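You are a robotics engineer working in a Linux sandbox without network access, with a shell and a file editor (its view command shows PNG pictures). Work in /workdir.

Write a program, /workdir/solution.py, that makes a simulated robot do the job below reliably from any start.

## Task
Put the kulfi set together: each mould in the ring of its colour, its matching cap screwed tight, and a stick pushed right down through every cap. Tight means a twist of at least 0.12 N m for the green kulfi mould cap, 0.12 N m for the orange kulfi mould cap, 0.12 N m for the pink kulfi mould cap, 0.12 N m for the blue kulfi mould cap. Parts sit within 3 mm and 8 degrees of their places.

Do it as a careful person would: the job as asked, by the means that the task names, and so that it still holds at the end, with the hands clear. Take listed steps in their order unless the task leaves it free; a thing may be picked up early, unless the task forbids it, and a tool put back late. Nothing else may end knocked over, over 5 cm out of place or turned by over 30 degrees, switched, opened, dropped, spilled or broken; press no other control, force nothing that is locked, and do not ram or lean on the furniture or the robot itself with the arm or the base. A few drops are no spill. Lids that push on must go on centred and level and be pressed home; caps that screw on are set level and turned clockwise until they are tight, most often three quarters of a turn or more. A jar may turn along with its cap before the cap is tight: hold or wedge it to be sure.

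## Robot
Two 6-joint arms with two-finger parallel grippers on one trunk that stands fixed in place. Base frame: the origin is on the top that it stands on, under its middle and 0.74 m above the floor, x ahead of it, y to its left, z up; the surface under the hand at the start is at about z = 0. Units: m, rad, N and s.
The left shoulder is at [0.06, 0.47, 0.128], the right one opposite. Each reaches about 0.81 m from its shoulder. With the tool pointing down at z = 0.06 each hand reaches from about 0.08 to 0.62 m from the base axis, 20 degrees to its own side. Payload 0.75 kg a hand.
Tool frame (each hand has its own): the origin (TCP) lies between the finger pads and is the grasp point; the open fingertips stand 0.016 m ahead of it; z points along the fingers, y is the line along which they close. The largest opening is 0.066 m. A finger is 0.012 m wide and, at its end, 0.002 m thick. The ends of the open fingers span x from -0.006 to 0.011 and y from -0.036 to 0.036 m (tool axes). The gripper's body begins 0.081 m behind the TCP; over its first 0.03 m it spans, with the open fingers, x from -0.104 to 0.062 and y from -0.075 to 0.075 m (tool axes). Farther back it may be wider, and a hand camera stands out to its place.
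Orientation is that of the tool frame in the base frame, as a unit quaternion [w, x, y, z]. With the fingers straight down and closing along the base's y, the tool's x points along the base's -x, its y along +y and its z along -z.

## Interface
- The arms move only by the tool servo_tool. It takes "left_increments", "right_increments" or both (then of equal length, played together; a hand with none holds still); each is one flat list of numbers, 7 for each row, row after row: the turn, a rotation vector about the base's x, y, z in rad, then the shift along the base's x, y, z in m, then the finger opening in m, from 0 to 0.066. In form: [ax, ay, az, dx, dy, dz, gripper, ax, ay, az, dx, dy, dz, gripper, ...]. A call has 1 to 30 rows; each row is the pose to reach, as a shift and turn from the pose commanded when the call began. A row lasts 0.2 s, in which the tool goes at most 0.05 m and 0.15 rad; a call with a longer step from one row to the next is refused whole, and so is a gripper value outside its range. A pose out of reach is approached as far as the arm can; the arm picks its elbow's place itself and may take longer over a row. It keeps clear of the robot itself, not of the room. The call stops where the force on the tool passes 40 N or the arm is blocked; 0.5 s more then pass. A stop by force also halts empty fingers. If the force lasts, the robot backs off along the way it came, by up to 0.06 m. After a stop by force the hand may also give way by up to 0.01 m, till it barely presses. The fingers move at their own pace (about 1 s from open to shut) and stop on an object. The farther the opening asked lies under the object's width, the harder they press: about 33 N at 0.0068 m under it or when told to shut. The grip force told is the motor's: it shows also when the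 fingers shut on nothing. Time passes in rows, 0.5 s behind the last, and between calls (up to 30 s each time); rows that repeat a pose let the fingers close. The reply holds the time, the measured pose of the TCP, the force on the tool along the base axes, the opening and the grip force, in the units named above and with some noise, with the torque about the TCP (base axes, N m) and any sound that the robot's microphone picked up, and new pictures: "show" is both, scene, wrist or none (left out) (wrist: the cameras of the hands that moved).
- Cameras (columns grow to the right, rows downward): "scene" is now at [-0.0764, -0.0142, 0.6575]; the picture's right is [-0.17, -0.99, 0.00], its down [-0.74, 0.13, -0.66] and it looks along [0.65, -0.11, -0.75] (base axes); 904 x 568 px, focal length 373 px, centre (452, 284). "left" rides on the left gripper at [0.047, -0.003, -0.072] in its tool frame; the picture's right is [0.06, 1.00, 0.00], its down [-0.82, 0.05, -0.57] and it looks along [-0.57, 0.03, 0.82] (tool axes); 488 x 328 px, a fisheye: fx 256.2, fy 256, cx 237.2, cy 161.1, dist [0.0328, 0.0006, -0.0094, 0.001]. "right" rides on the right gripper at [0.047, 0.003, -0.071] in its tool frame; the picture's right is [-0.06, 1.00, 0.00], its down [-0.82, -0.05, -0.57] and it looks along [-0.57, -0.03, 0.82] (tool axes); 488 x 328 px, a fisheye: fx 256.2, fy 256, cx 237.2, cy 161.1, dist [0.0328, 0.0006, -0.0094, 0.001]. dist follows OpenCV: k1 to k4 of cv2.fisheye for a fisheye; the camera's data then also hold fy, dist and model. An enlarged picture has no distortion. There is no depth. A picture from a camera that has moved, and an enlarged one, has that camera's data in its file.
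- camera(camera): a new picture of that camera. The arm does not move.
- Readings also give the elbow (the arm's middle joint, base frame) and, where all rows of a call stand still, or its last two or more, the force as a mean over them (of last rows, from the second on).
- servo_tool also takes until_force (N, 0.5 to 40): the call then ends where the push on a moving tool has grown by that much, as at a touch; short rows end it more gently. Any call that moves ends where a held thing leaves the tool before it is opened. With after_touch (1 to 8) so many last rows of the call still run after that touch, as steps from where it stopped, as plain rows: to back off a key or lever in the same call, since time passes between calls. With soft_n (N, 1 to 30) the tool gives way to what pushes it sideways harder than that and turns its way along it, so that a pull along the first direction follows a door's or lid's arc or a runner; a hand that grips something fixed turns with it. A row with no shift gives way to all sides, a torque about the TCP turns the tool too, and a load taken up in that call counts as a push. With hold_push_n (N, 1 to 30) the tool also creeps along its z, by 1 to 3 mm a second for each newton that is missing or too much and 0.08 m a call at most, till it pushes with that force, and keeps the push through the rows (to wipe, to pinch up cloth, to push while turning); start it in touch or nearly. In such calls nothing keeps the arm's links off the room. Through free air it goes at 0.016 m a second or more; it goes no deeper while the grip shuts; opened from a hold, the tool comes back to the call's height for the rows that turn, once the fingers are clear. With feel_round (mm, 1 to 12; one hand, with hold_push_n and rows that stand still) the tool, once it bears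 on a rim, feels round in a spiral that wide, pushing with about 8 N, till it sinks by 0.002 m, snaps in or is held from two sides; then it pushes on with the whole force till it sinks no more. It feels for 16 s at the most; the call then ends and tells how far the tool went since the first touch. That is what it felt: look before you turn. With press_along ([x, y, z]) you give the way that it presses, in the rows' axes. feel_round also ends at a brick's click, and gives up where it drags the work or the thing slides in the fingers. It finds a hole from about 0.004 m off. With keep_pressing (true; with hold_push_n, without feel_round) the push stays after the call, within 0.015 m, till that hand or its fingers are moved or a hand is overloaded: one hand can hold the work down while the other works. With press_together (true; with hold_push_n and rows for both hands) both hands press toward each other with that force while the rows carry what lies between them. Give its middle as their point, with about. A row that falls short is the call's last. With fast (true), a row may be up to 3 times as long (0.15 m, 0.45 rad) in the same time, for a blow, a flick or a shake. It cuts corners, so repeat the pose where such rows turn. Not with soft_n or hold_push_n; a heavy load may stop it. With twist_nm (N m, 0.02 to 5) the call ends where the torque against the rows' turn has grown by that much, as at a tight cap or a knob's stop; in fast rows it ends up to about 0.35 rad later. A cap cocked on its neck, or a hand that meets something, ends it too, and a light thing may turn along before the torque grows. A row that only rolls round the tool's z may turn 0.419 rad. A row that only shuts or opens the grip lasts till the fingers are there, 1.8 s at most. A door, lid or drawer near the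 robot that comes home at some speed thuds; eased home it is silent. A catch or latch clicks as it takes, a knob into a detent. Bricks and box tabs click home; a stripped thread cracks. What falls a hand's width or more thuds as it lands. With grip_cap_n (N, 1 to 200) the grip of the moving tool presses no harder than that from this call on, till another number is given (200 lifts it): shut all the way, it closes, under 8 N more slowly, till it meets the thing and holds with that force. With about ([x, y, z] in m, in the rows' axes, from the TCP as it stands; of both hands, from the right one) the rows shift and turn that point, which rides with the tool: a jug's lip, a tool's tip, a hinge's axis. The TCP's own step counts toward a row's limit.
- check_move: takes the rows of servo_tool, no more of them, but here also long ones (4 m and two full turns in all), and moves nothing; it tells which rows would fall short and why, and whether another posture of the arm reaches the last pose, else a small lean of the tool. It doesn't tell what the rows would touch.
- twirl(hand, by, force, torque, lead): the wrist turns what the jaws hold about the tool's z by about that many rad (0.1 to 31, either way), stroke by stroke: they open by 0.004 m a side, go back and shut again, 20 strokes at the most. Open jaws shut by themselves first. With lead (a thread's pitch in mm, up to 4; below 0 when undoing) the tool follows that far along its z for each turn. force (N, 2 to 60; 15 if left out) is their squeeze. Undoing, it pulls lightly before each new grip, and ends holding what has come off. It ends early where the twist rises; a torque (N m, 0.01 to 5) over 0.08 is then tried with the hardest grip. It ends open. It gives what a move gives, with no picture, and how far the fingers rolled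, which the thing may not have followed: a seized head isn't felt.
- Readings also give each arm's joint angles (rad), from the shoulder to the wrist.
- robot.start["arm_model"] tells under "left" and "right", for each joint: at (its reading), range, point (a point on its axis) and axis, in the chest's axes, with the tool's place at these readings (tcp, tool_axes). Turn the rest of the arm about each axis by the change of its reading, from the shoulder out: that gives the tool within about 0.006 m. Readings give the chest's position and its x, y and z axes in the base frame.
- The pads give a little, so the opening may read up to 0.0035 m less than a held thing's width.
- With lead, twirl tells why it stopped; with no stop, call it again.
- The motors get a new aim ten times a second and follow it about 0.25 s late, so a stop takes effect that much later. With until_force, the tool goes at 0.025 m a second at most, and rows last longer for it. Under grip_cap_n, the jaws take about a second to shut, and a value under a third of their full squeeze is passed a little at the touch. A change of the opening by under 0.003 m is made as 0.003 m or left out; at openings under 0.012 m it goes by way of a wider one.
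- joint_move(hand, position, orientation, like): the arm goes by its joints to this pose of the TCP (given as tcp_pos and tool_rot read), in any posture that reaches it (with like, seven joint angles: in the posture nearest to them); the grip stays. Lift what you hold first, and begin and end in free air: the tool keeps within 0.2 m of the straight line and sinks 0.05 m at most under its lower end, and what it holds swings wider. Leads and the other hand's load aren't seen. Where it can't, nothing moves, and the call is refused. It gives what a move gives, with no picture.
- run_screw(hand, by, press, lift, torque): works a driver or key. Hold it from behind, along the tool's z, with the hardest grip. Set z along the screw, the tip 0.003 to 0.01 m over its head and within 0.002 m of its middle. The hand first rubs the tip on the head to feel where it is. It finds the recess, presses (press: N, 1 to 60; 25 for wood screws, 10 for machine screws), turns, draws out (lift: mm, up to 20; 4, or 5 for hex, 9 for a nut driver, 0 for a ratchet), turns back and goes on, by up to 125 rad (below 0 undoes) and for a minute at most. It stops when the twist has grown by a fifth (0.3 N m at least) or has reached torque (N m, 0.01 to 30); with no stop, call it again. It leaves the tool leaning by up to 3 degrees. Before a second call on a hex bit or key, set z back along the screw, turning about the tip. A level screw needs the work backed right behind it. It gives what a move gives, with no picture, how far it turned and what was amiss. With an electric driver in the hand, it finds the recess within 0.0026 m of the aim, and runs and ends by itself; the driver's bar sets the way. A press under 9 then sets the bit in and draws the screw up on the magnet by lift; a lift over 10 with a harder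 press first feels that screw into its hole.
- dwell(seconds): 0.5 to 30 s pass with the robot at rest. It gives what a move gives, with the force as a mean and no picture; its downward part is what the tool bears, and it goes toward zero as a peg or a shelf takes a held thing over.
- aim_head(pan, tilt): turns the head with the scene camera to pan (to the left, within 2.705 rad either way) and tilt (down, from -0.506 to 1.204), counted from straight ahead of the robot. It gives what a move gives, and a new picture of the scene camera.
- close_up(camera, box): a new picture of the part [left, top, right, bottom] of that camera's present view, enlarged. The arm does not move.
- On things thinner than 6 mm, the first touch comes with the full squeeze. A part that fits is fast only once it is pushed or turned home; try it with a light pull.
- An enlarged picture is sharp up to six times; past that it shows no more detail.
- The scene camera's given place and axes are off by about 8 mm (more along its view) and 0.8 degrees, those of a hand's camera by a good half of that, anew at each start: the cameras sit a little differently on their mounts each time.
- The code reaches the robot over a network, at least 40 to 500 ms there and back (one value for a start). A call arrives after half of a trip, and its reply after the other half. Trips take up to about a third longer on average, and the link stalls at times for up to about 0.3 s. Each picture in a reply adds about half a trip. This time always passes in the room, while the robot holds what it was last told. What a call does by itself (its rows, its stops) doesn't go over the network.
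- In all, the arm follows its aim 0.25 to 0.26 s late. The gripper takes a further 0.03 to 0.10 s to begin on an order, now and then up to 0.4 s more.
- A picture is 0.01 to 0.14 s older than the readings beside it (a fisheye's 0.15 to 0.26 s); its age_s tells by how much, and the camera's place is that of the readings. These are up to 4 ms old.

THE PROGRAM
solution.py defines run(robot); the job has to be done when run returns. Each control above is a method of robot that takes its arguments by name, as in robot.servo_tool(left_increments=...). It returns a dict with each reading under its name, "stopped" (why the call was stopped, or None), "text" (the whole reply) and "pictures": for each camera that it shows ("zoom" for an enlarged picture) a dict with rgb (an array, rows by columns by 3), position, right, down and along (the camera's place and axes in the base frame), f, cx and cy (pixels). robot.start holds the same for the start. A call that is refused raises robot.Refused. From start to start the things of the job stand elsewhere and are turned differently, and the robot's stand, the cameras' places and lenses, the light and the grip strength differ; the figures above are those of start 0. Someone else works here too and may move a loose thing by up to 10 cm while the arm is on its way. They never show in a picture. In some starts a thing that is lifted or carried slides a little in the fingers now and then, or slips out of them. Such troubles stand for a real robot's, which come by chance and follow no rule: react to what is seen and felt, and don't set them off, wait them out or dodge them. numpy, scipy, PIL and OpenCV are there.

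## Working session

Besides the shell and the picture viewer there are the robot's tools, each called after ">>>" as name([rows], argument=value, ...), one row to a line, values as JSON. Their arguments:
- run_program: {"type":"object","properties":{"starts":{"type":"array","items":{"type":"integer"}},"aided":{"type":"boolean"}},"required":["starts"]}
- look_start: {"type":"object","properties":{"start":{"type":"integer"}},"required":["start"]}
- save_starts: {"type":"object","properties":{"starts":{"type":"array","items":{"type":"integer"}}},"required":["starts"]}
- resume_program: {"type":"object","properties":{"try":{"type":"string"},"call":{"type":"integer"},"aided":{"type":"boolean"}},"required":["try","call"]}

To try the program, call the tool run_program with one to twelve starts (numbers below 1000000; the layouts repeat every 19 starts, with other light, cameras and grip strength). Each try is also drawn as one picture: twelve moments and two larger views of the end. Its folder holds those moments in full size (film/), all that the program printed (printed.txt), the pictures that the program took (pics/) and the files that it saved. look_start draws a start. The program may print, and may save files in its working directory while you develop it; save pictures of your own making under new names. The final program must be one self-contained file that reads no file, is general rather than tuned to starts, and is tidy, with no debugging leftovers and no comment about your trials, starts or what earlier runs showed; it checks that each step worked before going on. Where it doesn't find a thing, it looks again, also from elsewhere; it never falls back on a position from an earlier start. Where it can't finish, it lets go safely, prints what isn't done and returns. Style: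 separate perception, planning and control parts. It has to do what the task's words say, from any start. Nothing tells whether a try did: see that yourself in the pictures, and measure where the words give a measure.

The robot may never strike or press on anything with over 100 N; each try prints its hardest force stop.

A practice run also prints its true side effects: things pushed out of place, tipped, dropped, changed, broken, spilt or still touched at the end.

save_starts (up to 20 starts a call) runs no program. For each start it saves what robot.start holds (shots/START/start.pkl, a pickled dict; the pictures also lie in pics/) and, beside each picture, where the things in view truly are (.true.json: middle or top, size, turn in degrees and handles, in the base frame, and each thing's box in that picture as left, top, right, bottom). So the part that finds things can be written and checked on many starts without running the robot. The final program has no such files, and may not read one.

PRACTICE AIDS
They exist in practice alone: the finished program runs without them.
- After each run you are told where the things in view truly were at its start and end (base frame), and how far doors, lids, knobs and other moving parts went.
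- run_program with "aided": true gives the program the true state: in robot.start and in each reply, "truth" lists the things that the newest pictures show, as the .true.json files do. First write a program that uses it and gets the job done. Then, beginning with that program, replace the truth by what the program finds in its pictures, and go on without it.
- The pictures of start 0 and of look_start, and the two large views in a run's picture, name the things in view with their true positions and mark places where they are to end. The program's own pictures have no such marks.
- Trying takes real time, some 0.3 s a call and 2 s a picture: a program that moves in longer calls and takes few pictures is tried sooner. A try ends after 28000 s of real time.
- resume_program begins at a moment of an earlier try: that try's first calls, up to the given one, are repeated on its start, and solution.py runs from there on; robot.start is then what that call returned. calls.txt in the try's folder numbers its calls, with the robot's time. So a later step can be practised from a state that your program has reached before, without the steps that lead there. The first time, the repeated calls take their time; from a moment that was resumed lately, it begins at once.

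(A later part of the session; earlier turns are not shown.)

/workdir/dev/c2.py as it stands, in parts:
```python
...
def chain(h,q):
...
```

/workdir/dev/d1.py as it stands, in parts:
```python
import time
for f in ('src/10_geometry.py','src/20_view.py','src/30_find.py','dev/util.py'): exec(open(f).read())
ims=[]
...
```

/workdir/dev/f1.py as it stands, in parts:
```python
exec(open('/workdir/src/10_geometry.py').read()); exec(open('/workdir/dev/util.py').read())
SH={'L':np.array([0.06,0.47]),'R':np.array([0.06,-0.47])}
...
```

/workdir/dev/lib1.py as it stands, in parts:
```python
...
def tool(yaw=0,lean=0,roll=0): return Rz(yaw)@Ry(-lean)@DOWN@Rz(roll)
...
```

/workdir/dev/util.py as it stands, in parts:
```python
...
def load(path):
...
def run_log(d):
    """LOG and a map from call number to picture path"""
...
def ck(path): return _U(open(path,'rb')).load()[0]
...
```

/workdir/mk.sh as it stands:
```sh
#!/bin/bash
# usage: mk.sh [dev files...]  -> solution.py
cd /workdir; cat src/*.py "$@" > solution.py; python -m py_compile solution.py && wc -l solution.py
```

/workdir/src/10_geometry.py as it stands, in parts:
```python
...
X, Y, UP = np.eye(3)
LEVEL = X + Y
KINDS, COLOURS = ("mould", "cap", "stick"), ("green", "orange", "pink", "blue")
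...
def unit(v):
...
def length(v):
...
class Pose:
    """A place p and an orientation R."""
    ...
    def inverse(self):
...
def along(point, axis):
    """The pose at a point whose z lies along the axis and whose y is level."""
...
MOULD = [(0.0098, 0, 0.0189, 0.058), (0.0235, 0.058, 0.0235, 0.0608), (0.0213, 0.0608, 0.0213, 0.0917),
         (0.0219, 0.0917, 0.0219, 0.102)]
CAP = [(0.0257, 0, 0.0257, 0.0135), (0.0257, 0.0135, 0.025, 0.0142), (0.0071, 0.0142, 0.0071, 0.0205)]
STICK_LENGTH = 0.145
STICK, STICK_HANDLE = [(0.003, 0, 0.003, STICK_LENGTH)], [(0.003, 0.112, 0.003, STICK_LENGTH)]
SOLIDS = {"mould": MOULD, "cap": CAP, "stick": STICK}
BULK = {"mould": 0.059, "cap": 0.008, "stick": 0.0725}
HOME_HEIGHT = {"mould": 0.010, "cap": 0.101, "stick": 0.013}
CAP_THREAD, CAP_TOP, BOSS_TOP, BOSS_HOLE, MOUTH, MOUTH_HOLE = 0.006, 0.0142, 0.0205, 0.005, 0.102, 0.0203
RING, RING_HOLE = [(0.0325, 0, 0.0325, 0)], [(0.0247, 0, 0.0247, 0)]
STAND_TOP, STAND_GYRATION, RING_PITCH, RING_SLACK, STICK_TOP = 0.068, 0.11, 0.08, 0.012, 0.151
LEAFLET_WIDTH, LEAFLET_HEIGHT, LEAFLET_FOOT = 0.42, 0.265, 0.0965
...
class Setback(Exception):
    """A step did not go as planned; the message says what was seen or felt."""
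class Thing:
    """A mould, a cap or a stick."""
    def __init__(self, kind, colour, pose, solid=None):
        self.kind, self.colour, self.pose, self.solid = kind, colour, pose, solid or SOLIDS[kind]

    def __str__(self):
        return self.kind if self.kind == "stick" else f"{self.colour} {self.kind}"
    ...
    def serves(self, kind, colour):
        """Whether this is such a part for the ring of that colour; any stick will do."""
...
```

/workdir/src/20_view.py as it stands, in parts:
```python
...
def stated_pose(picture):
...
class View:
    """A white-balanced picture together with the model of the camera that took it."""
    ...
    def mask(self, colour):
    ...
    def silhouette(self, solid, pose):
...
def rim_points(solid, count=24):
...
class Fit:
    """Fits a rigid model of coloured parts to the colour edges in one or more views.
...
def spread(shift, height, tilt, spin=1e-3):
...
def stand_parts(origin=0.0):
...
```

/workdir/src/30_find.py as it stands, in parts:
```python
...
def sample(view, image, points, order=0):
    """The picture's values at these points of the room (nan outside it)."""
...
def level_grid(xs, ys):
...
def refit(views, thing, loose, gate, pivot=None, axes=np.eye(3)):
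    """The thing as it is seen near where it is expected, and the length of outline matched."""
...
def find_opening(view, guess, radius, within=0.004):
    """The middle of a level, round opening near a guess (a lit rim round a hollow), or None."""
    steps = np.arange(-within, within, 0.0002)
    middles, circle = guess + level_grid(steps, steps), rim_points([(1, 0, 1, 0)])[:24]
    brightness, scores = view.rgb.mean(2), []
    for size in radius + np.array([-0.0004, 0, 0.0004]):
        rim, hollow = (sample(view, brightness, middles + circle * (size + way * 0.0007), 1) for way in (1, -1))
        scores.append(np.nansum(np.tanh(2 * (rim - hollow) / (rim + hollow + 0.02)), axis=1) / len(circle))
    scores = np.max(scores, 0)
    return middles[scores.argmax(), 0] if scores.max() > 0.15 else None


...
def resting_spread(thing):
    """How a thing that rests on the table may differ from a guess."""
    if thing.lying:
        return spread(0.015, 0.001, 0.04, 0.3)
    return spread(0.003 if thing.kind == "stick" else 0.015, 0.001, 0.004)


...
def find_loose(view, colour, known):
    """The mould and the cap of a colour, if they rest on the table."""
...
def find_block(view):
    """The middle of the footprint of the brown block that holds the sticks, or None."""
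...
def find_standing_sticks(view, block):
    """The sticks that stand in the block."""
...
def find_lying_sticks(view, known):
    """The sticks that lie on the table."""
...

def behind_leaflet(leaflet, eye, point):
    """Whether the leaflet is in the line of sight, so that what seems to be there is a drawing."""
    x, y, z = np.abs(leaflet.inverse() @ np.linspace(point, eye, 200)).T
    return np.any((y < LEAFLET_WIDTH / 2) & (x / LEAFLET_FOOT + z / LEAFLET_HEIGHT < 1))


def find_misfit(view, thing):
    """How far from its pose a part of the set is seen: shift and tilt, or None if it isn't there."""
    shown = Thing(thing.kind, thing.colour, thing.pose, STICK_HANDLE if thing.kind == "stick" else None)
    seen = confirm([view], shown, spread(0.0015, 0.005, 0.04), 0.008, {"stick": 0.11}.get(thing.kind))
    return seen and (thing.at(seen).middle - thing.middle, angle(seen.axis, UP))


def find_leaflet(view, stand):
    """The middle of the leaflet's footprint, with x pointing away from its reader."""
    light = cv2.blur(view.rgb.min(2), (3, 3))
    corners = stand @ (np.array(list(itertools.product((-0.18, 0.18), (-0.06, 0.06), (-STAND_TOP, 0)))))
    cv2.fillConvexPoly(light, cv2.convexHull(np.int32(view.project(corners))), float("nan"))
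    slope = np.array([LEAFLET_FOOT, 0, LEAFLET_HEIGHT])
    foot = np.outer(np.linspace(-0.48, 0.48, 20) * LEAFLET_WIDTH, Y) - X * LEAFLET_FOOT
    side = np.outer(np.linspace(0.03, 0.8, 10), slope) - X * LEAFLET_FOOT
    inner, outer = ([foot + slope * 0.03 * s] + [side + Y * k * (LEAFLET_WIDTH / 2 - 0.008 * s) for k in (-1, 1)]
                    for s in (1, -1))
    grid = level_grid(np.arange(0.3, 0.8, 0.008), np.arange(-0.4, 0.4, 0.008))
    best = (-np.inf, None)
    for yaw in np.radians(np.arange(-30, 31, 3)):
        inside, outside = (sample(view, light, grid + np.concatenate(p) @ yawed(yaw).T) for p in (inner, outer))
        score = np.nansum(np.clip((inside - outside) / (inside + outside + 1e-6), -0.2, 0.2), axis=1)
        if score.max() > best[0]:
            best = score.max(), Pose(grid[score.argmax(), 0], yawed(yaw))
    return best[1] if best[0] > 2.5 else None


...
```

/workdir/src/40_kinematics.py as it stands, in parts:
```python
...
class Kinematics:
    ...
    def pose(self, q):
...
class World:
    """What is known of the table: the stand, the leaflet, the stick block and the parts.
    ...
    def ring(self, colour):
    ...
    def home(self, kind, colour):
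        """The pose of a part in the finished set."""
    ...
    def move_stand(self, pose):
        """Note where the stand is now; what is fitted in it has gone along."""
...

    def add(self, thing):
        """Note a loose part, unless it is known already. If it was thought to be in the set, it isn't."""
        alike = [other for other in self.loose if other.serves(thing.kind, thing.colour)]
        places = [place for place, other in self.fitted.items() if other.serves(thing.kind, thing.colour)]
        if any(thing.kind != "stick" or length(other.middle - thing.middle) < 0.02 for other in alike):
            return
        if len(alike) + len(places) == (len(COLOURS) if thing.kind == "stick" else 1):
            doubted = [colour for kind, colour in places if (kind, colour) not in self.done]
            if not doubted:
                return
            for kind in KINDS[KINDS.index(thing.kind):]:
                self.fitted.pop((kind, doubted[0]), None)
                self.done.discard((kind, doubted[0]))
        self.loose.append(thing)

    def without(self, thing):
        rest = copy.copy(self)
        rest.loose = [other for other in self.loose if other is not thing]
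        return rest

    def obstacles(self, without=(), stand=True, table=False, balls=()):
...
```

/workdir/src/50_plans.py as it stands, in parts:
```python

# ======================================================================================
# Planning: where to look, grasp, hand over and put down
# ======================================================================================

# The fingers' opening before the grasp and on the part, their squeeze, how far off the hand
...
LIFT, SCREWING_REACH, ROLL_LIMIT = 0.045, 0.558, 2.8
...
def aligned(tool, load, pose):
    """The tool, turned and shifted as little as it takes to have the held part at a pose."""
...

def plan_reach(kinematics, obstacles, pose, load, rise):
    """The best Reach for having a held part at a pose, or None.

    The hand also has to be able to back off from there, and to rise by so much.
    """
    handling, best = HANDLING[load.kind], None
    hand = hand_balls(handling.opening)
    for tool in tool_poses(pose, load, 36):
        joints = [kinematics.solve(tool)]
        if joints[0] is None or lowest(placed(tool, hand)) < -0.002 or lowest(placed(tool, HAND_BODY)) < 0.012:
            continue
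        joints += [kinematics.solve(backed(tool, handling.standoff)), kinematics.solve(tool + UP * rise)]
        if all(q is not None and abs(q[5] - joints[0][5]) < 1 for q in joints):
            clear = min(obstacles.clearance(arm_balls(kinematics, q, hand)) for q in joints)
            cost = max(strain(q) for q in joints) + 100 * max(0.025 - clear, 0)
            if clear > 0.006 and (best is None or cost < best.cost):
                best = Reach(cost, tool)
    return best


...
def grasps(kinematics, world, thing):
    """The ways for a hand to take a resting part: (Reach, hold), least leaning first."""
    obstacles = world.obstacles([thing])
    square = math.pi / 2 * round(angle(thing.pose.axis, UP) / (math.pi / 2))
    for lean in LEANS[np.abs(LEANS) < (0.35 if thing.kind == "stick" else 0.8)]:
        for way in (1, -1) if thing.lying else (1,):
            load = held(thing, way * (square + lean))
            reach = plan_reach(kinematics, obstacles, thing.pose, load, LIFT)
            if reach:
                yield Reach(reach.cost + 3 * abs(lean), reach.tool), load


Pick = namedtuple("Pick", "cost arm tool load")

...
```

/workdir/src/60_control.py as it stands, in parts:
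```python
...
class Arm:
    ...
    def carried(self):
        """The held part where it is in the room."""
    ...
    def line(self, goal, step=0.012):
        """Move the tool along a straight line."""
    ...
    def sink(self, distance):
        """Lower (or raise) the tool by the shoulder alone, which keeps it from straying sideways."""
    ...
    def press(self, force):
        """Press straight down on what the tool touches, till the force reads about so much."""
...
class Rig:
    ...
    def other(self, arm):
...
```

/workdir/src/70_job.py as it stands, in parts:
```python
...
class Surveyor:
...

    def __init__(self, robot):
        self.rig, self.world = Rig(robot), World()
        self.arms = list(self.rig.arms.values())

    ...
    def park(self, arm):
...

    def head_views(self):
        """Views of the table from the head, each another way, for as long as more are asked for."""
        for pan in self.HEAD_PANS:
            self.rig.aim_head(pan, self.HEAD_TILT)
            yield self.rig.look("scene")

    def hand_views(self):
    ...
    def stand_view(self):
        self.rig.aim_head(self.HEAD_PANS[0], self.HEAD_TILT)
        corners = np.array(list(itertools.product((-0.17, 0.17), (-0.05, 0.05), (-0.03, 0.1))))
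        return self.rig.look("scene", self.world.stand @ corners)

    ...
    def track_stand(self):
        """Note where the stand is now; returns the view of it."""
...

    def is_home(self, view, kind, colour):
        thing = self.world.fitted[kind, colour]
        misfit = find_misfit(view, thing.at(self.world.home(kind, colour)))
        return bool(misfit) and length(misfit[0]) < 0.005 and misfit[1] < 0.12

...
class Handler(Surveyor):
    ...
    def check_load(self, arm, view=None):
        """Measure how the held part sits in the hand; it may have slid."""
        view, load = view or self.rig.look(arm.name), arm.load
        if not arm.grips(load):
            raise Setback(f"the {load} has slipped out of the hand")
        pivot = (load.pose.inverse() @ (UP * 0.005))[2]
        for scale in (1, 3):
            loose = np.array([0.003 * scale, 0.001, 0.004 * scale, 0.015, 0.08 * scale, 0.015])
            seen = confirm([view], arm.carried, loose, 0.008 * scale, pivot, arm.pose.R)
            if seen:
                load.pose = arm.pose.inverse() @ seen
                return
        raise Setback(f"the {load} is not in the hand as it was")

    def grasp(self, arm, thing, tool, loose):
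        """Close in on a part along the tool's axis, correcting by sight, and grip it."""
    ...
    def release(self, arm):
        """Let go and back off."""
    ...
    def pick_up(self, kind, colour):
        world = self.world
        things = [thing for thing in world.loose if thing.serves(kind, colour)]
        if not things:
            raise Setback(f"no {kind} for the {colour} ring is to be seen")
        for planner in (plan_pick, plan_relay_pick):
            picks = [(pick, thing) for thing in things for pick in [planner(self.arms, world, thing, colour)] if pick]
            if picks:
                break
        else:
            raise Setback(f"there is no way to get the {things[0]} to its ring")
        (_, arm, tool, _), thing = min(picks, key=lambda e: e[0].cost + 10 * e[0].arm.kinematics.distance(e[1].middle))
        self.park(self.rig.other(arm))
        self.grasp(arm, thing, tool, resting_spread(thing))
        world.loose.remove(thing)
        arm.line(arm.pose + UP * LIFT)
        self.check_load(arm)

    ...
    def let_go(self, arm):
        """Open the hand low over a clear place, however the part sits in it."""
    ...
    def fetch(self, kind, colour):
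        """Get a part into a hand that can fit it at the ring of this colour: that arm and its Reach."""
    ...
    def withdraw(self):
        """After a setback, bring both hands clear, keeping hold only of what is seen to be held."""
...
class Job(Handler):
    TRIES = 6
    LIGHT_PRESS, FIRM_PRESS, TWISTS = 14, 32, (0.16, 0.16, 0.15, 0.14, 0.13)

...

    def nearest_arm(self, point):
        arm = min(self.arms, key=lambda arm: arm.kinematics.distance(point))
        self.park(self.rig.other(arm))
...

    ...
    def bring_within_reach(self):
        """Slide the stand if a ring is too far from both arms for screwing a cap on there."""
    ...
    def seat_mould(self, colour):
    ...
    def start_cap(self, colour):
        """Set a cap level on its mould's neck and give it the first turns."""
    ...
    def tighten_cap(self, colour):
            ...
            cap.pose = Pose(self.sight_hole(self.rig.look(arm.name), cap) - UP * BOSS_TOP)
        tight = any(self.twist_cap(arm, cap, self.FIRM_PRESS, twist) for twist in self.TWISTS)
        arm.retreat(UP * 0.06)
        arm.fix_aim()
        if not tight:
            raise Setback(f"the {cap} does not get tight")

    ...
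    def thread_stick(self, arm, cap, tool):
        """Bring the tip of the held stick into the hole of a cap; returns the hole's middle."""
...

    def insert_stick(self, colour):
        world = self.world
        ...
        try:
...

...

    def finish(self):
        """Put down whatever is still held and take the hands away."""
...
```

View /workdir/v/a.png

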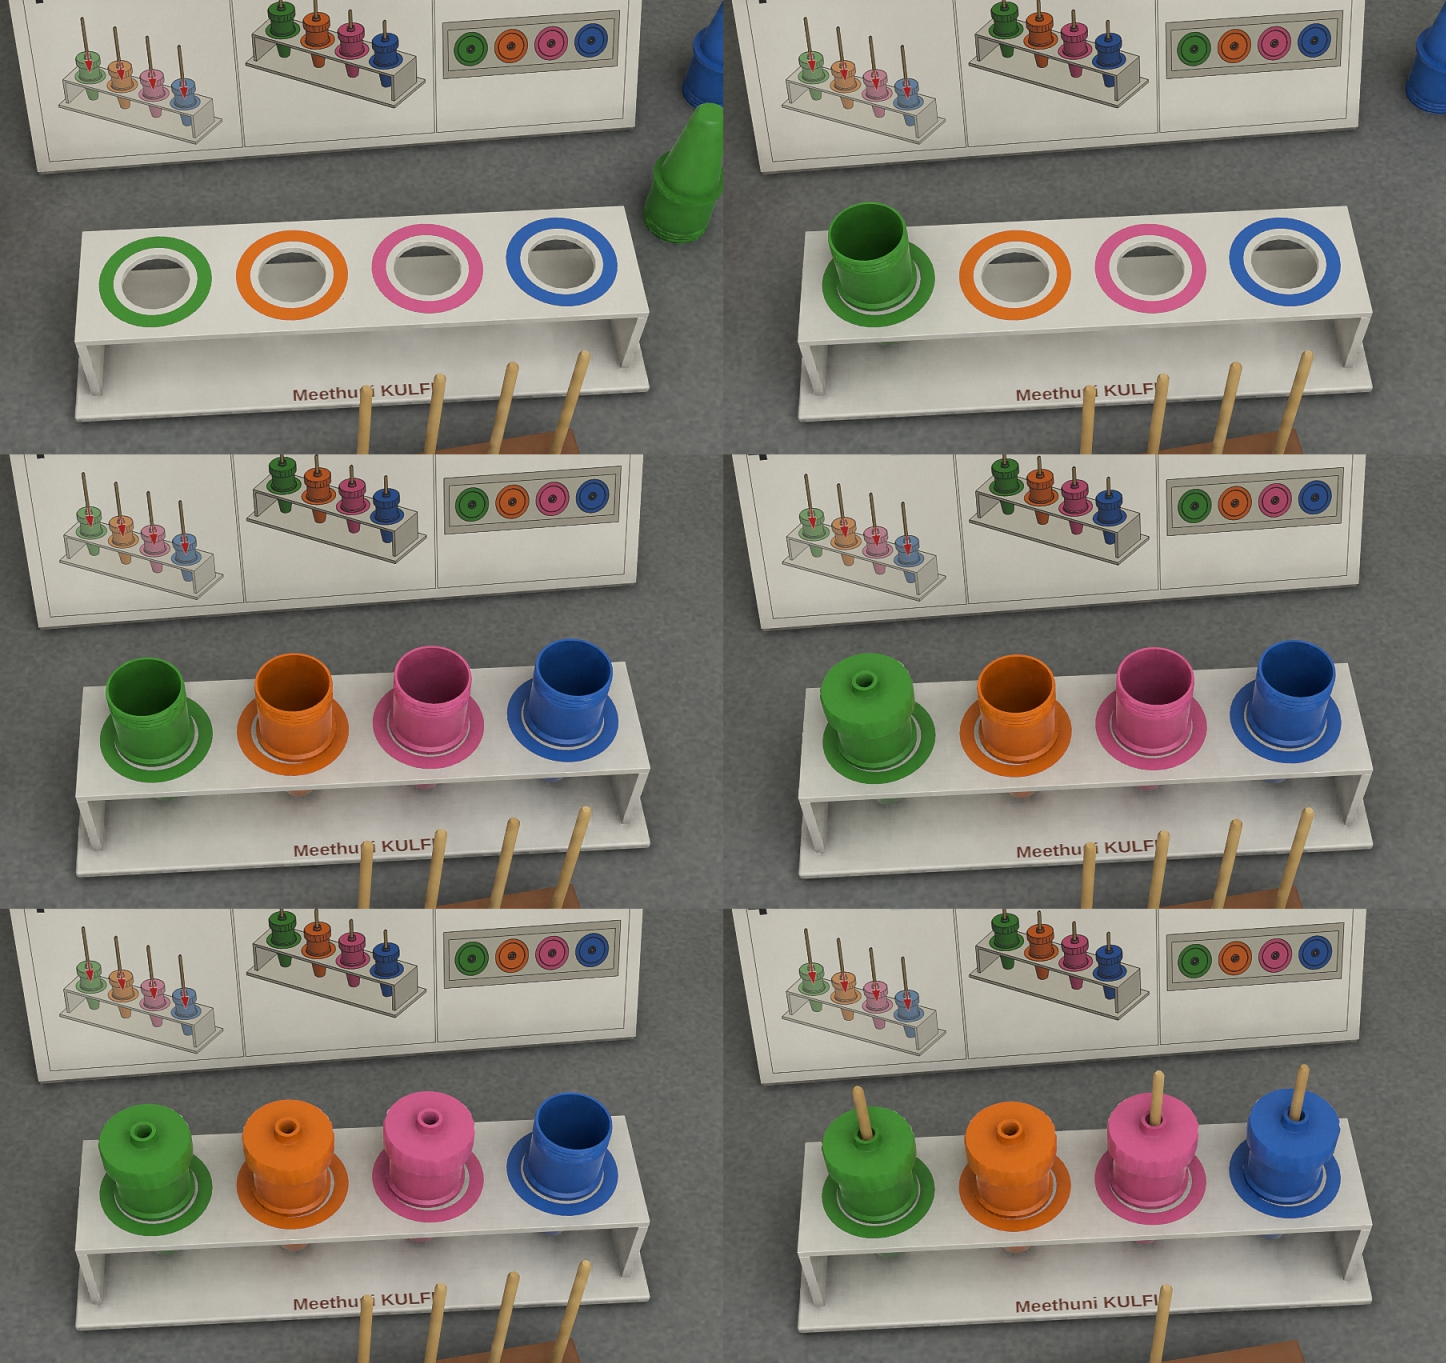

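View /workdir/v/b.png

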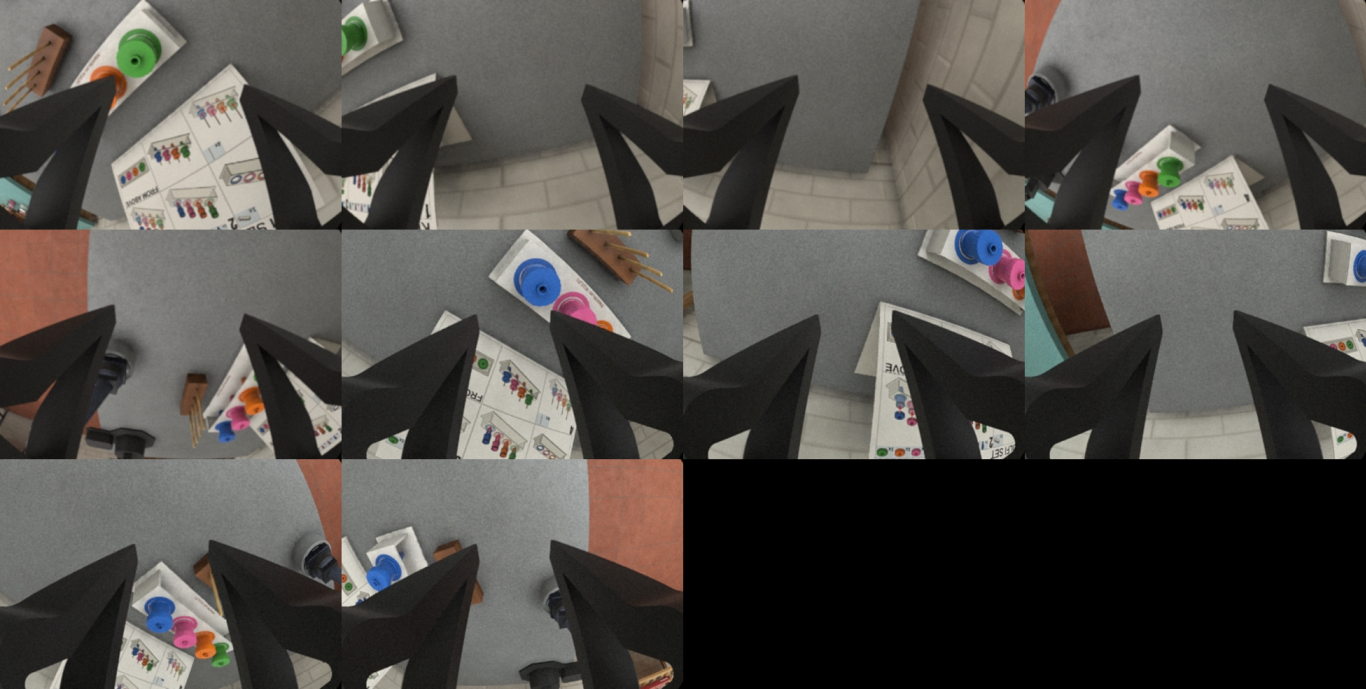

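```bash
cd /workdir && cat > dev/h3.py <<'E'
exec(open('/workdir/dev/w.py').read())
d='runs/025_start7'
L,P=run_log(d); j=ck(d+'/ck_57.pkl')
def score_opening(view, guess, radius, within=0.004):
    steps = np.arange(-within, within, 0.0002)
    middles, circle = guess + level_grid(steps, steps), rim_points([(1, 0, 1, 0)])[:24]
    brightness, scores = view.rgb.mean(2), []
    for size in radius + np.array([-0.0004, 0, 0.0004]):
        rim, hollow = (sample(view, brightness, middles + circle * (size + way * 0.0007), 1) for way in (1, -1))
        scores.append(np.nansum(np.tanh(2 * (rim - hollow) / (rim + hollow + 0.02)), axis=1) / len(circle))
    scores = np.max(scores, 0)
    return round(scores.max(),2),((middles[scores.argmax(), 0]-guess)[:2]*1e3).round(1).tolist()
for i in (56,104,796,1178,2128,3594):
    p=load(P[i]); v=View(p,stated_pose(p)@j.rig.scene_mount,j.rig.casts['scene'])
    f=Fit([v],stand_parts(),j.world.stand,spread(0.01,1e-4,1e-4,0.05),0.008); w=World(); w.move_stand(f.pose)
    print(i,'stand',f.pose.p*1e3,round(f.support,2))
    for c in COLOURS:
        out=[c,'mouth',score_opening(v,w.home('mould',c)@(UP*MOUTH),MOUTH_HOLE,0.008),'hole',score_opening(v,w.home('cap',c)@(UP*BOSS_TOP),BOSS_HOLE,0.008)]
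        for k,solid,piv in (('mould',MOULD[2:],0.1),('cap',CAP[:2],0.014)):
            t=Thing(k,c,w.home(k,c),solid); ax=along(np.zeros(3),t.middle-v.pose.p).R
            seen,sup=refit([v],t,np.array([0.004,0.004,1e-4,1e-3,1e-3,1e-3]),0.008,piv,ax)
            sil=v.silhouette(seen.solid,seen.pose)>0
            out+=[k,((seen.pose.p-t.pose.p)@ax*1e3)[:2].round(1),'sup %.0f'%(sup*1e3),'cov %.2f'%(v.mask(c)[sil].mean())]
        print('  ',*out)
E
python dev/h3.py
```

```text
56 stand [357.3604 -49.8826  67.9649] 1.19
   green mouth (np.float64(0.1), [-5.2, -6.0]) hole (np.float64(0.14), [-0.2, -6.0]) mould [11.4  0.6] sup 22 cov 0.25 cap [0. 0.] sup 0 cov 0.16
   orange mouth (np.float64(0.09), [-5.2, 0.2]) hole (np.float64(0.15), [0.2, 6.4]) mould [11.9  0.2] sup 15 cov 0.25 cap [17.4  0.5] sup 3 cov 0.20
   pink mouth (np.float64(0.09), [-5.0, 6.6]) hole (np.float64(0.14), [-0.2, 4.0]) mould [11.6 -0.2] sup 21 cov 0.26 cap [2.2 0.5] sup 2 cov 0.17
   blue mouth (np.float64(0.07), [-5.6, 5.2]) hole (np.float64(0.14), [-0.2, -0.6]) mould [11.3 -1. ] sup 23 cov 0.26 cap [0. 0.] sup 0 cov 0.16
104 stand [357.3297 -49.8536  68.0331] 1.09
   green mouth (np.float64(0.66), [1.2, 0.8]) hole (np.float64(0.17), [6.2, -8.0]) mould [2.1 0.4] sup 65 cov 1.00 cap [ 3.9 -0.2] sup 30 cov 0.91
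   orange mouth (np.float64(0.09), [-5.2, -0.0]) hole (np.float64(0.15), [0.2, 6.2]) mould [12.   0.2] sup 14 cov 0.25 cap [14.1  0.3] sup 3 cov 0.19
   pink mouth (np.float64(0.08), [-5.0, 6.4]) hole (np.float64(0.14), [-0.2, 4.0]) mould [11.6 -0.3] sup 20 cov 0.26 cap [3.  0.2] sup 2 cov 0.18
   blue mouth (np.float64(0.07), [-5.6, 5.2]) hole (np.float64(0.14), [-0.2, -1.0]) mould [11.3 -1.1] sup 23 cov 0.26 cap [0. 0.] sup 0 cov 0.16
796 stand [357.2541 -49.8736  68.1358] 0.76
   green mouth (np.float64(0.67), [1.2, 0.8]) hole (np.float64(0.17), [6.6, -7.4]) mould [2.  0.4] sup 63 cov 1.00 cap [ 3.9 -0.2] sup 30 cov 0.91
   orange mouth (np.float64(0.6), [-0.8, -1.8]) hole (np.float64(0.13), [5.8, -7.8]) mould [ 0.8 -1.9] sup 79 cov 0.97 cap [ 5.3 -0.6] sup 29 cov 0.89
   pink mouth (np.float64(0.56), [0.0, -0.2]) hole (np.float64(0.11), [5.8, -6.4]) mould [ 2.9 -0.2] sup 62 cov 1.00 cap [ 4.8 -0.1] sup 28 cov 0.92
   blue mouth (np.float64(0.61), [0.6, -0.4]) hole (np.float64(0.12), [6.6, -3.4]) mould [ 2.3 -0.3] sup 65 cov 1.00 cap [ 4.3 -0.2] sup 29 cov 0.91
1178 stand [357.3535 -49.9369  68.1645] 0.74
   green mouth (np.float64(0.08), [-8.0, 5.0]) hole (np.float64(0.53), [-0.8, 1.0]) mould [-2.8 -2.1] sup 30 cov 0.99 cap [0.6 1.1] sup 81 cov 0.98
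   orange mouth (np.float64(0.59), [-0.8, -2.0]) hole (np.float64(0.12), [5.8, -8.0]) mould [ 0.7 -2. ] sup 77 cov 0.97 cap [ 5.1 -0.3] sup 30 cov 0.89
   pink mouth (np.float64(0.55), [0.0, -0.2]) hole (np.float64(0.1), [3.4, -8.0]) mould [ 3.  -0.3] sup 61 cov 1.00 cap [ 4.8 -0.1] sup 29 cov 0.92
   blue mouth (np.float64(0.61), [0.8, -0.4]) hole (np.float64(0.13), [6.4, -3.4]) mould [ 2.3 -0.3] sup 63 cov 1.00 cap [ 4.3 -0.1] sup 29 cov 0.91
2128 stand [357.6169 -49.6882  68.1169] 0.72
   green mouth (np.float64(0.09), [-7.8, 4.0]) hole (np.float64(0.52), [0.0, 0.2]) mould [ 2.6 -0.1] sup 42 cov 1.00 cap [0.  0.2] sup 79 cov 0.98
   orange mouth (np.float64(0.05), [-2.8, -5.2]) hole (np.float64(0.47), [-1.6, 0.8]) mould [-3.  -1.4] sup 31 cov 0.99 cap [1.2 0.7] sup 82 cov 0.97
   pink mouth (np.float64(0.04), [-7.2, -2.2]) hole (np.float64(0.47), [0.0, 1.6]) mould [-3.6 -1.1] sup 28 cov 1.00 cap [0.2 1.7] sup 83 cov 0.99
   blue mouth (np.float64(0.61), [0.8, -0.4]) hole (np.float64(0.13), [6.8, -4.8]) mould [ 2.3 -0.3] sup 65 cov 1.00 cap [ 4.2 -0.7] sup 29 cov 0.91
3594 stand [357.7557 -49.6042  68.0208] 0.69
   green mouth (np.float64(0.08), [-8.0, 3.0]) hole (np.float64(0.36), [-0.2, -0.4]) mould [ 2.9 -0.5] sup 41 cov 0.97 cap [ 0.4 -0.3] sup 72 cov 0.92
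   orange mouth (np.float64(0.05), [-3.4, -4.6]) hole (np.float64(0.5), [-1.4, 0.8]) mould [-3.1 -1.5] sup 29 cov 0.99 cap [1.1 0.7] sup 84 cov 0.97
   pink mouth (np.float64(0.05), [-7.4, -2.6]) hole (np.float64(0.4), [1.0, 0.6]) mould [2.2 0. ] sup 44 cov 0.97 cap [-0.4  1. ] sup 80 cov 0.93
   blue mouth (np.float64(0.07), [-3.0, -4.2]) hole (np.float64(0.33), [-0.2, 1.4]) mould [-2.3 -2.2] sup 31 cov 0.95 cap [0.8 1.2] sup 73 cov 0.93
```

```bash
cd /workdir && cp -r src src_bak_ctx5 && python - <<'E'
def sub(p,old,new):
    s=open(p).read(); assert s.count(old)==1,(p,s.count(old),old[:60]); open(p,'w').write(s.replace(old,new))
def between(p,a,b,new):
    s=open(p).read(); i=s.index(a); k=s.index(b,i); open(p,'w').write(s[:i]+new+s[k:])
sub('src/10_geometry.py','STICK, STICK_HANDLE = [(0.003, 0, 0.003, STICK_LENGTH)], [(0.003, 0.112, 0.003, STICK_LENGTH)]','STICK = [(0.003, 0, 0.003, STICK_LENGTH)]')
sub('src/10_geometry.py','"stick": 0.013}\n','"stick": 0.013}\nSTICK_DEPTH = 0.1085\n')
sub('src/30_find.py','if scores.max() > 0.15 else None','if scores.max() > 0.22 else None')
between('src/30_find.py','def find_misfit','def find_leaflet','''def find_stick_top(view, hole):
    """How far above the hole of a cap the wood of a stick reaches."""
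    heights, side = np.arange(0.008, STICK_LENGTH, 0.001), unit(np.cross(UP, hole - view.pose.p))
    fan = hole + heights[:, None, None] * (UP + np.outer(np.linspace(-0.09, 0.09, 7), side))
    wood = np.nan_to_num(sample(view, view.mask("wood"), fan)).max(1)
    return heights[np.cumsum(wood - 0.5).argmax()]


def find_stack(view, colour, mould, cap):
    """For each kind of part that a ring holds, how far off its home it is seen; None if unclear.

    `mould` and `cap` are the home poses at that ring.
    """
    mouth, hole = mould @ (UP * MOUTH), cap @ (UP * BOSS_TOP)
    if np.nanmean(sample(view, view.mask(colour), mouth + rim_points([(0.012, 0, 0.016, 0)]))) < 0.6:
        return {}
    stick = find_stick_top(view, hole)
    if stick > 0.025:
        return {"mould": 0, "cap": 0, "stick": stick - 0.003 - (STICK_LENGTH - STICK_DEPTH)}
    seen = find_opening(view, mouth, MOUTH_HOLE, 0.009)
    if seen is not None:
        return {"mould": length(seen - mouth)}
    seen = find_opening(view, hole, BOSS_HOLE, 0.009)
    return None if seen is None else {"mould": 0, "cap": length(seen - hole)}


''')
between('src/30_find.py','def behind_leaflet','def find_stick_top','')
sub('src/30_find.py','return spread(0.003 if thing.kind == "stick" else 0.015','return spread(0.006 if thing.kind == "stick" else 0.015')

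between('src/40_kinematics.py','    def add(self, thing):','    def without(self','''    def is_mirage(self, eye, thing):
        """Whether what looks like a part is a drawing on the leaflet or a bit of the stick block."""
        if self.leaflet:
            x, y, z = np.abs(self.leaflet.inverse() @ np.linspace(thing.middle, eye, 200)).T
            if np.any((y < LEAFLET_WIDTH / 2) & (x / LEAFLET_FOOT + z / LEAFLET_HEIGHT < 1)):
                return True
        on_block = self.block and np.all(np.abs(self.block.inverse() @ thing.middle)[:2] < (0.085, 0.035))
        return bool(on_block) and thing.kind != "stick"

    def add(self, thing):
        """Note a loose part, unless it is known already or all of its kind are accounted for."""
        alike = [other for other in [*self.loose, *self.fitted.values()] if other.serves(thing.kind, thing.colour)]
        known = any(length(other.middle - thing.middle) < 0.02 for other in alike)
        if not known and len(alike) < (len(COLOURS) if thing.kind == "stick" else 1):
            self.loose.append(thing)

    def note_stack(self, colour, kinds):
        """Note which parts a ring holds."""
        for kind in KINDS:
            if kind in kinds:
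                self.fitted.setdefault((kind, colour), Thing(kind, "wood" if kind == "stick" else colour, self.home(kind, colour)))
            else:
                self.fitted.pop((kind, colour), None)
                self.done.discard((kind, colour))

''')

sub('src/50_plans.py','''def plan_reach(kinematics, obstacles, pose, load, rise):
    """The best Reach for having a held part at a pose, or None.

    The hand also has to be able to back off from there, and to rise by so much.
    """''','''def plan_reach(kinematics, obstacles, pose, load, rise, rivals=()):
    """The best Reach for having a held part at a pose, or None.

    The hand also has to be able to back off from there, and to rise by so much. `rivals` are
    places of things like it, which its camera had better not see in one line with the part.
    """''')
sub('src/50_plans.py','''            if clear > 0.006 and (best''','''            cost += 200 * sum(max(0.018 - abs((rival - tool.p) @ tool.R[:, 1]), 0) for rival in rivals)
            if clear > 0.006 and (best''')
sub('src/50_plans.py','''    obstacles = world.obstacles([thing])
    square''','''    obstacles = world.obstacles([thing])
    rivals = [other.middle for other in world.loose if other is not thing and other.colour == thing.colour == "wood"]
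    square''')
sub('src/50_plans.py','thing.pose, load, LIFT)\n            if reach:\n                yield','thing.pose, load, LIFT, rivals)\n            if reach:\n                yield')

p='src/70_job.py'
sub(p,'(-0.03, 0.1))))','(-0.03, 0.13))))')
between(p,'    def is_home(self','\n\n# ======================================================================================\n# The job: handling','''    def inspect(self, view, colour):
        """Bring what is noted of a ring into line with what is seen there; returns the kinds that are home."""
        world = self.world
        stack = find_stack(view, colour, world.home("mould", colour), world.home("cap", colour))
        if stack is None:
            return [kind for kind in KINDS if (kind, colour) in world.fitted][:-1]
        world.note_stack(colour, stack)
        if "stick" in stack:
            world.fitted["stick", colour].pose = world.home("stick", colour) + UP * max(stack["stick"], 0)
        return [kind for kind, off in stack.items() if off < self.TOLERANCES[kind]]

    def survey(self):
        """With the arms out of the way, check the set and find all that is not in it."""
        world = self.world
        self.park_both()
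        view = self.track_stand()
        home = {(kind, colour) for colour in COLOURS for kind in self.inspect(view, colour)}
        world.done = {(kind, colour) for kind, colour in home if kind != "cap" or world.fitted[kind, colour].tight}
        self.search_parts(self.head_views())

    def search_parts(self, views):
        """Look through views until all parts are accounted for."""
        world, block = self.world, None
        world.loose = []
        for index, view in enumerate(views):
            if index == 0 or not world.leaflet:
                world.leaflet = find_leaflet(view, world.stand) or world.leaflet
            known = [*world.fitted.values(), *(arm.carried for arm in self.arms if arm.load)]
            rings = [Thing("ring", colour, Pose(world.ring(colour)), RING) for colour in COLOURS]
            block = block or find_block(view)
            world.block = block or world.block
            found = find_standing_sticks(view, block) if block else []
            found += find_lying_sticks(view, known + found + world.loose)
            found += [thing for colour in COLOURS for thing in find_loose(view, colour, known + rings)]
            for thing in found:
                if not world.is_mirage(view.pose.p, thing):
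                    world.add(thing)
            if len(world.loose) + len(known) >= len(KINDS) * len(COLOURS):
                break
        self.park_both()
''')
sub(p,'''    def head_views(self):''','''    def park_both(self):
        for arm in self.arms:
            self.park(arm)

    def head_views(self):''')
sub(p,'''0.97

    def __init__''','''0.97
    TOLERANCES = {"mould": 0.0045, "cap": 0.004, "stick": 0.007}

    def __init__''')
sub(p,'''        things = [thing for thing in world.loose if thing.serves(kind, colour)]
        if not things:
''','''        if not any(thing.serves(kind, colour) for thing in world.loose):
            self.search_parts(itertools.chain(self.head_views(), self.hand_views()))
        things = [thing for thing in world.loose if thing.serves(kind, colour)]
        if not things:
''')
sub(p,'np.array([0.003 * scale, 0.001, 0.004','np.array([0.003 * scale, 0.0004, 0.004')
sub(p,'''        tight = any(self.twist_cap''','''        cap.tight = any(self.twist_cap''')
sub(p,'        if not tight:','        if not cap.tight:')
sub('src/10_geometry.py','''solid or SOLIDS[kind]
''','''solid or SOLIDS[kind]
        self.tight = False
''')
between(p,'    def insert_stick(self','    def finish(self','''    def push_stick(self, arm, tool, hole):
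        """Guide the held stick down through a cap's hole until it meets the mould's end, and let go."""
        try:
            for depth in STICK_DEPTH * np.array([0.3, 0.65, 0.96]):
                if arm.carried.pose.p[2] > hole[2] - depth:
                    arm.line(aligned(tool, arm.load, Pose(hole - UP * depth)), 0.008)
            arm.sink(arm.carried.pose.p[2] - hole[2] + STICK_DEPTH + 0.008)
            arm.press(0)
        finally:
            self.release(arm)

    def fit_mould(self, colour):
        amiss = self.world.fitted.pop(("mould", colour), None)
        if amiss:
            self.world.loose.append(amiss)
        self.seat_mould(colour)

    def fit_cap(self, colour):
        if ("cap", colour) not in self.world.fitted:
            self.start_cap(colour)
        self.tighten_cap(colour)

    def fit_stick(self, colour):
        world = self.world
        stick = world.fitted.get(("stick", colour))
        if stick:
            arm = self.nearest_arm(stick.middle)
            reach = plan_regrip(arm.kinematics, world, stick)
            self.grasp(arm, stick, reach.tool, spread(0.004, 0.004, 0.01))
            hole = arm.carried.pose.p * LEVEL + UP * (HOME_HEIGHT["stick"] + STICK_DEPTH)
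        else:
            arm, reach = self.fetch("stick", colour)
            hole = self.thread_stick(arm, world.fitted["cap", colour], reach.tool)
            world.note_stack(colour, KINDS)
        self.push_stick(arm, reach.tool, hole)

    def undone(self):
        return [step for step in itertools.product(KINDS, COLOURS) if step not in self.world.done]

    def next_step(self, tries):
        for kind, colour in self.undone():
            ready = all((earlier, colour) in self.world.fitted for earlier in KINDS[:KINDS.index(kind)])
            if ready and tries[kind, colour] < self.TRIES:
                return kind, colour
        return None

    def work(self):
        """Do the steps in their order, and look at everything afresh after each."""
        tries, troubled = Counter(), False
        for _ in range(len(KINDS) * len(COLOURS) + self.SPARE_TRIES):
            try:
                if troubled:
                    self.withdraw()
                self.survey()
                step = self.next_step(tries)
                if not step:
                    return
                tries[step] += 1
                self.bring_within_reach()
                {"mould": self.fit_mould, "cap": self.fit_cap, "stick": self.fit_stick}[step[0]](step[1])
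                troubled = False
            except Setback as setback:
                print(f"Setback: {setback}")
                troubled = True

''')
sub(p,'    TRIES = 6\n','    TRIES, SPARE_TRIES = 6, 24\n')
sub('src/50_plans.py','''Pick = namedtuple''','''def plan_regrip(kinematics, world, stick):
    """The best Reach for taking hold of a stick that stands in a cap."""
    reach = min((reach for reach, _ in grasps(kinematics, world, stick)), key=lambda reach: reach.cost, default=None)
    if not reach:
        raise Setback("a stick that stands too high is out of reach")
    return reach


Pick = namedtuple''')
E
grep -n "STICK_HANDLE\|behind_leaflet\|is_home\|find_misfit" src/*.py; ./mk.sh
```

```text
1988 solution.py
```

```bash
cd /workdir && python - <<'E'
def sub(p,old,new):
    s=open(p).read(); assert s.count(old)==1,(p,s.count(old),old[:60]); open(p,'w').write(s.replace(old,new))
p='src/70_job.py'
sub(p,'''    def nearest_arm(self, point):
        arm = min(''','''    def empty_hands(self):
        for arm in self.arms:
            if arm.load:
                self.let_go(arm)

    def nearest_arm(self, point):
        self.empty_hands()
        arm = min(''')
sub(p,'''        for arm in self.arms:
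            if arm.load:
                self.let_go(arm)
            self.park(arm)
''','''        self.empty_hands()
        self.park_both()
''')
E
for c in green orange pink blue; do awk -v c="$c" '$0~"DO cap "c&&!d{f=1;d=1} f{print} f&&/misfit/{exit}' runs/025_start7/printed.txt | grep -E "====|opening|trim|sink|press|twisted|ring|#.*servo" | cut -c1-150; done
```

```text
#1112 ==== DO cap green t 1843.5
#1128   ring green shift [-0.6 -0.6 -1.3]
#1128   opening (array([359.5,  71.5, 111.6]), array([1.4, 2. , 0. ]))
#1130   trim 0.2
#1131   sink 13.5 z 123.1 xy [358.8  74.2] q6 -2.80 F [-4.5  5.9  2. ] T [-0.02 -0.09  0.02] gap 0.0499 tip [359.1  71.5 105.4]
#1141   trim 0.6
#1142   sink 17.1 z 134.8 xy [361.   71.2] q6 -2.80 F [-3.7  4.9  4.2] T [ 0.   -0.07  0.04] gap 0.0363 tip 
#1143   press 14 z 134.8 xy [361.2  70.8] q6 -2.80 F [-0.3  0.3 15.7] T [ 0.1  -0.08  0.02] gap 0.0363
#1146 twisted green cap (14,) False z 132.5 xy [360.6  70.7] q6 2.79 F [-2.7  3.1  2.7] T [0.03 0.03 0.02] gap 0.0361
#1152   trim 1.0
#1153   sink 14.3 z 131.9 xy [359.3  70.7] q6 -2.79 F [-3.6  6.8  3.6] T [-0.03  0.    0.03] gap 0.0363 tip 
#1155   press 32 z 131.7 xy [359.4  70.5] q6 -2.79 F [ 0.3 -0.2 30.3] T [ 0.02 -0.13  0.  ] gap 0.0363
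#1158 twisted green cap (32,) False z 130.5 xy [372.4  73.2] q6 2.78 F [-0.3  0.8  4.2] T [-0.02  0.1  -0.12] gap 0.0361
#1167   trim 0.9
#1168   sink 13.9 z 130.8 xy [360.2  70.4] q6 -2.79 F [-0.2  1.5  4.7] T [ 0.05  0.06 -0.02] gap 0.0363 tip 
#1171   press 32 z 130.6 xy [360.2  70.4] q6 -2.79 F [ 0.5 -0.3 30.2] T [-0.01  0.   -0.01] gap 0.0363
   # 1172 servo_tool ['stopped in row 3 (left hand): the torque grew by the amount asked; the commanded pose is now the measured one']
#1172 twisted green cap (32, 0.16) True z 130.7 xy [361.7  70.7] q6 -2.51 F [ 0.3 -1.3  2.5] T [ 0.07 -0.02 -0.09] gap 0.0361
#1586 ==== DO cap orange t 2603.4
#1603   ring orange shift [2.  2.2 0.3]
#1603   opening (array([358.8,  -9.8, 112.9]), array([-1., -2.,  0.]))
#1609   trim 0.3
#1610   sink 9.5 z 127.3 xy [359.4  -9.7] q6 -2.81 F [-4.  -7.2  4.4] T [0.   0.07 0.02] gap 0.0491 tip [360.   -9.6 108.6]
#1623   trim 0.2
#1624   sink 13.3 z 136.6 xy [360.2  -9.1] q6 -2.79 F [1.9 3.1 8. ] T [-0.17  0.01  0.05] gap 0.0352 tip 
#1625   press 14 z 136.6 xy [360.1  -9.5] q6 -2.79 F [ 2.6  4.3 16.3] T [-0.2  -0.04  0.06] gap 0.0352
#1628 twisted orange cap (14,) False z 134.0 xy [360.9  -7. ] q6 2.79 F [3.4 5.8 8.5] T [-0.03  0.11 -0.08] gap 0.035
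#1634   trim 0.9
#1635   sink 18.8 z 133.8 xy [359.6  -8.7] q6 -2.79 F [-5.4 -8.9  2.8] T [ 0.12 -0.05  0.01] gap 0.0352 tip 
#1637   press 32 z 133.9 xy [359.8  -9.4] q6 -2.79 F [ 0.7  0.8 31.8] T [0.33 0.05 0.07] gap 0.0352
#1640 twisted orange cap (32,) False z 131.9 xy [358.6  -3.6] q6 2.78 F [1.3 1.8 1.3] T [-0.01  0.06 -0.01] gap 0.035
#1647   trim 0.8
#1648   sink 10.6 z 131.8 xy [359.4  -8.3] q6 -2.79 F [-4.6 -8.4  1.5] T [ 0.11 -0.03  0.04] gap 0.0352 tip 
#1649   press 32 z 131.8 xy [359.5  -8.7] q6 -2.79 F [ 2.4  4.1 30.2] T [0.3  0.09 0.07] gap 0.0352
   # 1650 servo_tool ['stopped in row 6 (right hand): the torque grew by the amount asked; the commanded pose is now the measured one']
#1650 twisted orange cap (32, 0.16) True z 131.9 xy [356.6  -6. ] q6 -2.20 F [0.1 0.4 1.8] T [ 0.1  -0.04 -0.04] gap 0.035
#2064 ==== DO cap pink t 3382.0
#2081   ring pink shift [ 0.7  0.4 -0.2]
#2081   opening (array([357.1, -89.8, 112.3]), array([-0.2, -0.4,  0. ]))
#2082   trim 0.4
#2083   sink 16.4 z 126.7 xy [356.5 -89.9] q6 -2.79 F [-2.  -3.   6.9] T [-0.05  0.03 -0.04] gap 0.051 tip [357.9 -89.2 107.8]
#2095   trim 0.6
#2096   sink 12.7 z 137.8 xy [358.4 -89.5] q6 -2.80 F [-4.1 -5.8  7.6] T [-0.02 -0.04 -0.04] gap 0.0359 tip 
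#2097   press 14 z 137.8 xy [358.3 -89.5] q6 -2.80 F [-1.6 -2.1 14.7] T [-0.05 -0.09 -0.03] gap 0.0359
#2100 twisted pink cap (14,) False z 134.9 xy [359.2 -87.1] q6 2.80 F [-0.5 -0.9  3.4] T [ 0.01  0.01 -0.03] gap 0.0356
#2105   trim 0.7
#2106   sink 14.1 z 135.0 xy [357.7 -90.1] q6 -2.80 F [-5.5 -7.8  8.6] T [ 0.01 -0.04 -0.02] gap 0.0359 tip 
#2108   press 32 z 135.1 xy [357.7 -90.5] q6 -2.80 F [-1.8 -0.9 33.3] T [ 0.25 -0.06 -0.03] gap 0.0359
#2111 twisted pink cap (32,) False z 132.6 xy [358.3 -88.8] q6 2.80 F [-0.2  0.   5.3] T [-0.06  0.05 -0.06] gap 0.0359
#2118   trim 0.7
#2119   sink 12.3 z 132.5 xy [358.2 -88.5] q6 -2.79 F [-4.5 -4.7  4.8] T [ 0.21 -0.03  0.02] gap 0.0356 tip 
#2121   press 32 z 132.6 xy [358.5 -88.6] q6 -2.79 F [-0.6 -1.7 32. ] T [0.55 0.09 0.  ] gap 0.0359
   # 2122 servo_tool ['stopped in row 13 (right hand): the torque grew by the amount asked; the commanded pose is now the measured one']
#2122 twisted pink cap (32, 0.16) True z 131.5 xy [357.3 -87.7] q6 -1.21 F [2.1 2.5 3.5] T [-0.01  0.04 -0.07] gap 0.0354
#2128 ==== DO cap blue t 3517.4
#2167   ring blue shift [ 0.8 -0.2  0.2]
#2167   opening (array([ 356.9, -170.4,  112.3]), array([ 0.6, -0.4,  0. ]))
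#2172   trim 0.7
#2173   sink 15.8 z 126.8 xy [ 356.5 -170.2] q6 -2.80 F [-0.5 -1.9  3.8] T [-0.03  0.11 -0.03] gap 0.051 tip [ 358.3 -169.5  108.6]
#2187   trim 0.3
#2188   sink 14.5 z 137.6 xy [ 358.  -168.7] q6 -2.80 F [-1.8 -2.7  6.3] T [ 0.09 -0.01 -0.03] gap 0.0352 tip 
#2189   press 14 z 137.6 xy [ 358.  -168.7] q6 -2.80 F [ 0.5 -1.  11.8] T [ 0.17 -0.01  0.  ] gap 0.0352
#2192 twisted blue cap (14,) False z 135.0 xy [ 358.2 -166.3] q6 2.79 F [-0.9 -1.4  0.4] T [-0.02  0.01 -0.04] gap 0.035
#2197   trim 0.7
#2198   sink 12.3 z 135.0 xy [ 358.5 -169.6] q6 -2.79 F [-3.6 -3.1  6.7] T [ 0.01 -0.1   0.02] gap 0.0352 tip 
#2200   press 32 z 135.1 xy [ 358.6 -169.9] q6 -2.79 F [ 1.2  1.4 32.6] T [ 0.09 -0.16 -0.03] gap 0.0352
#2203 twisted blue cap (32,) False z 132.6 xy [ 357.8 -168.2] q6 2.79 F [-2.1 -2.5  1.7] T [ 0.04 -0.13 -0.08] gap 0.035
#2211   trim 0.9
#2212   sink 14.5 z 132.7 xy [ 357.3 -169.7] q6 -2.80 F [-1.1 -1.   3.4] T [-0.05  0.   -0.04] gap 0.0352 tip 
#2214   press 32 z 132.7 xy [ 357.6 -169.9] q6 -2.80 F [ 1.1  1.4 32.5] T [ 0.09 -0.04 -0.05] gap 0.0352
   # 2215 servo_tool ['stopped in row 25 (right hand): the torque grew by the amount asked; the commanded pose is now the measured one']
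#2215 twisted blue cap (32, 0.16) True z 131.3 xy [ 358.5 -168.8] q6 0.34 F [-1.2 -1.2  2. ] T [ 0.05 -0.07 -0.05] gap 0.0352
```

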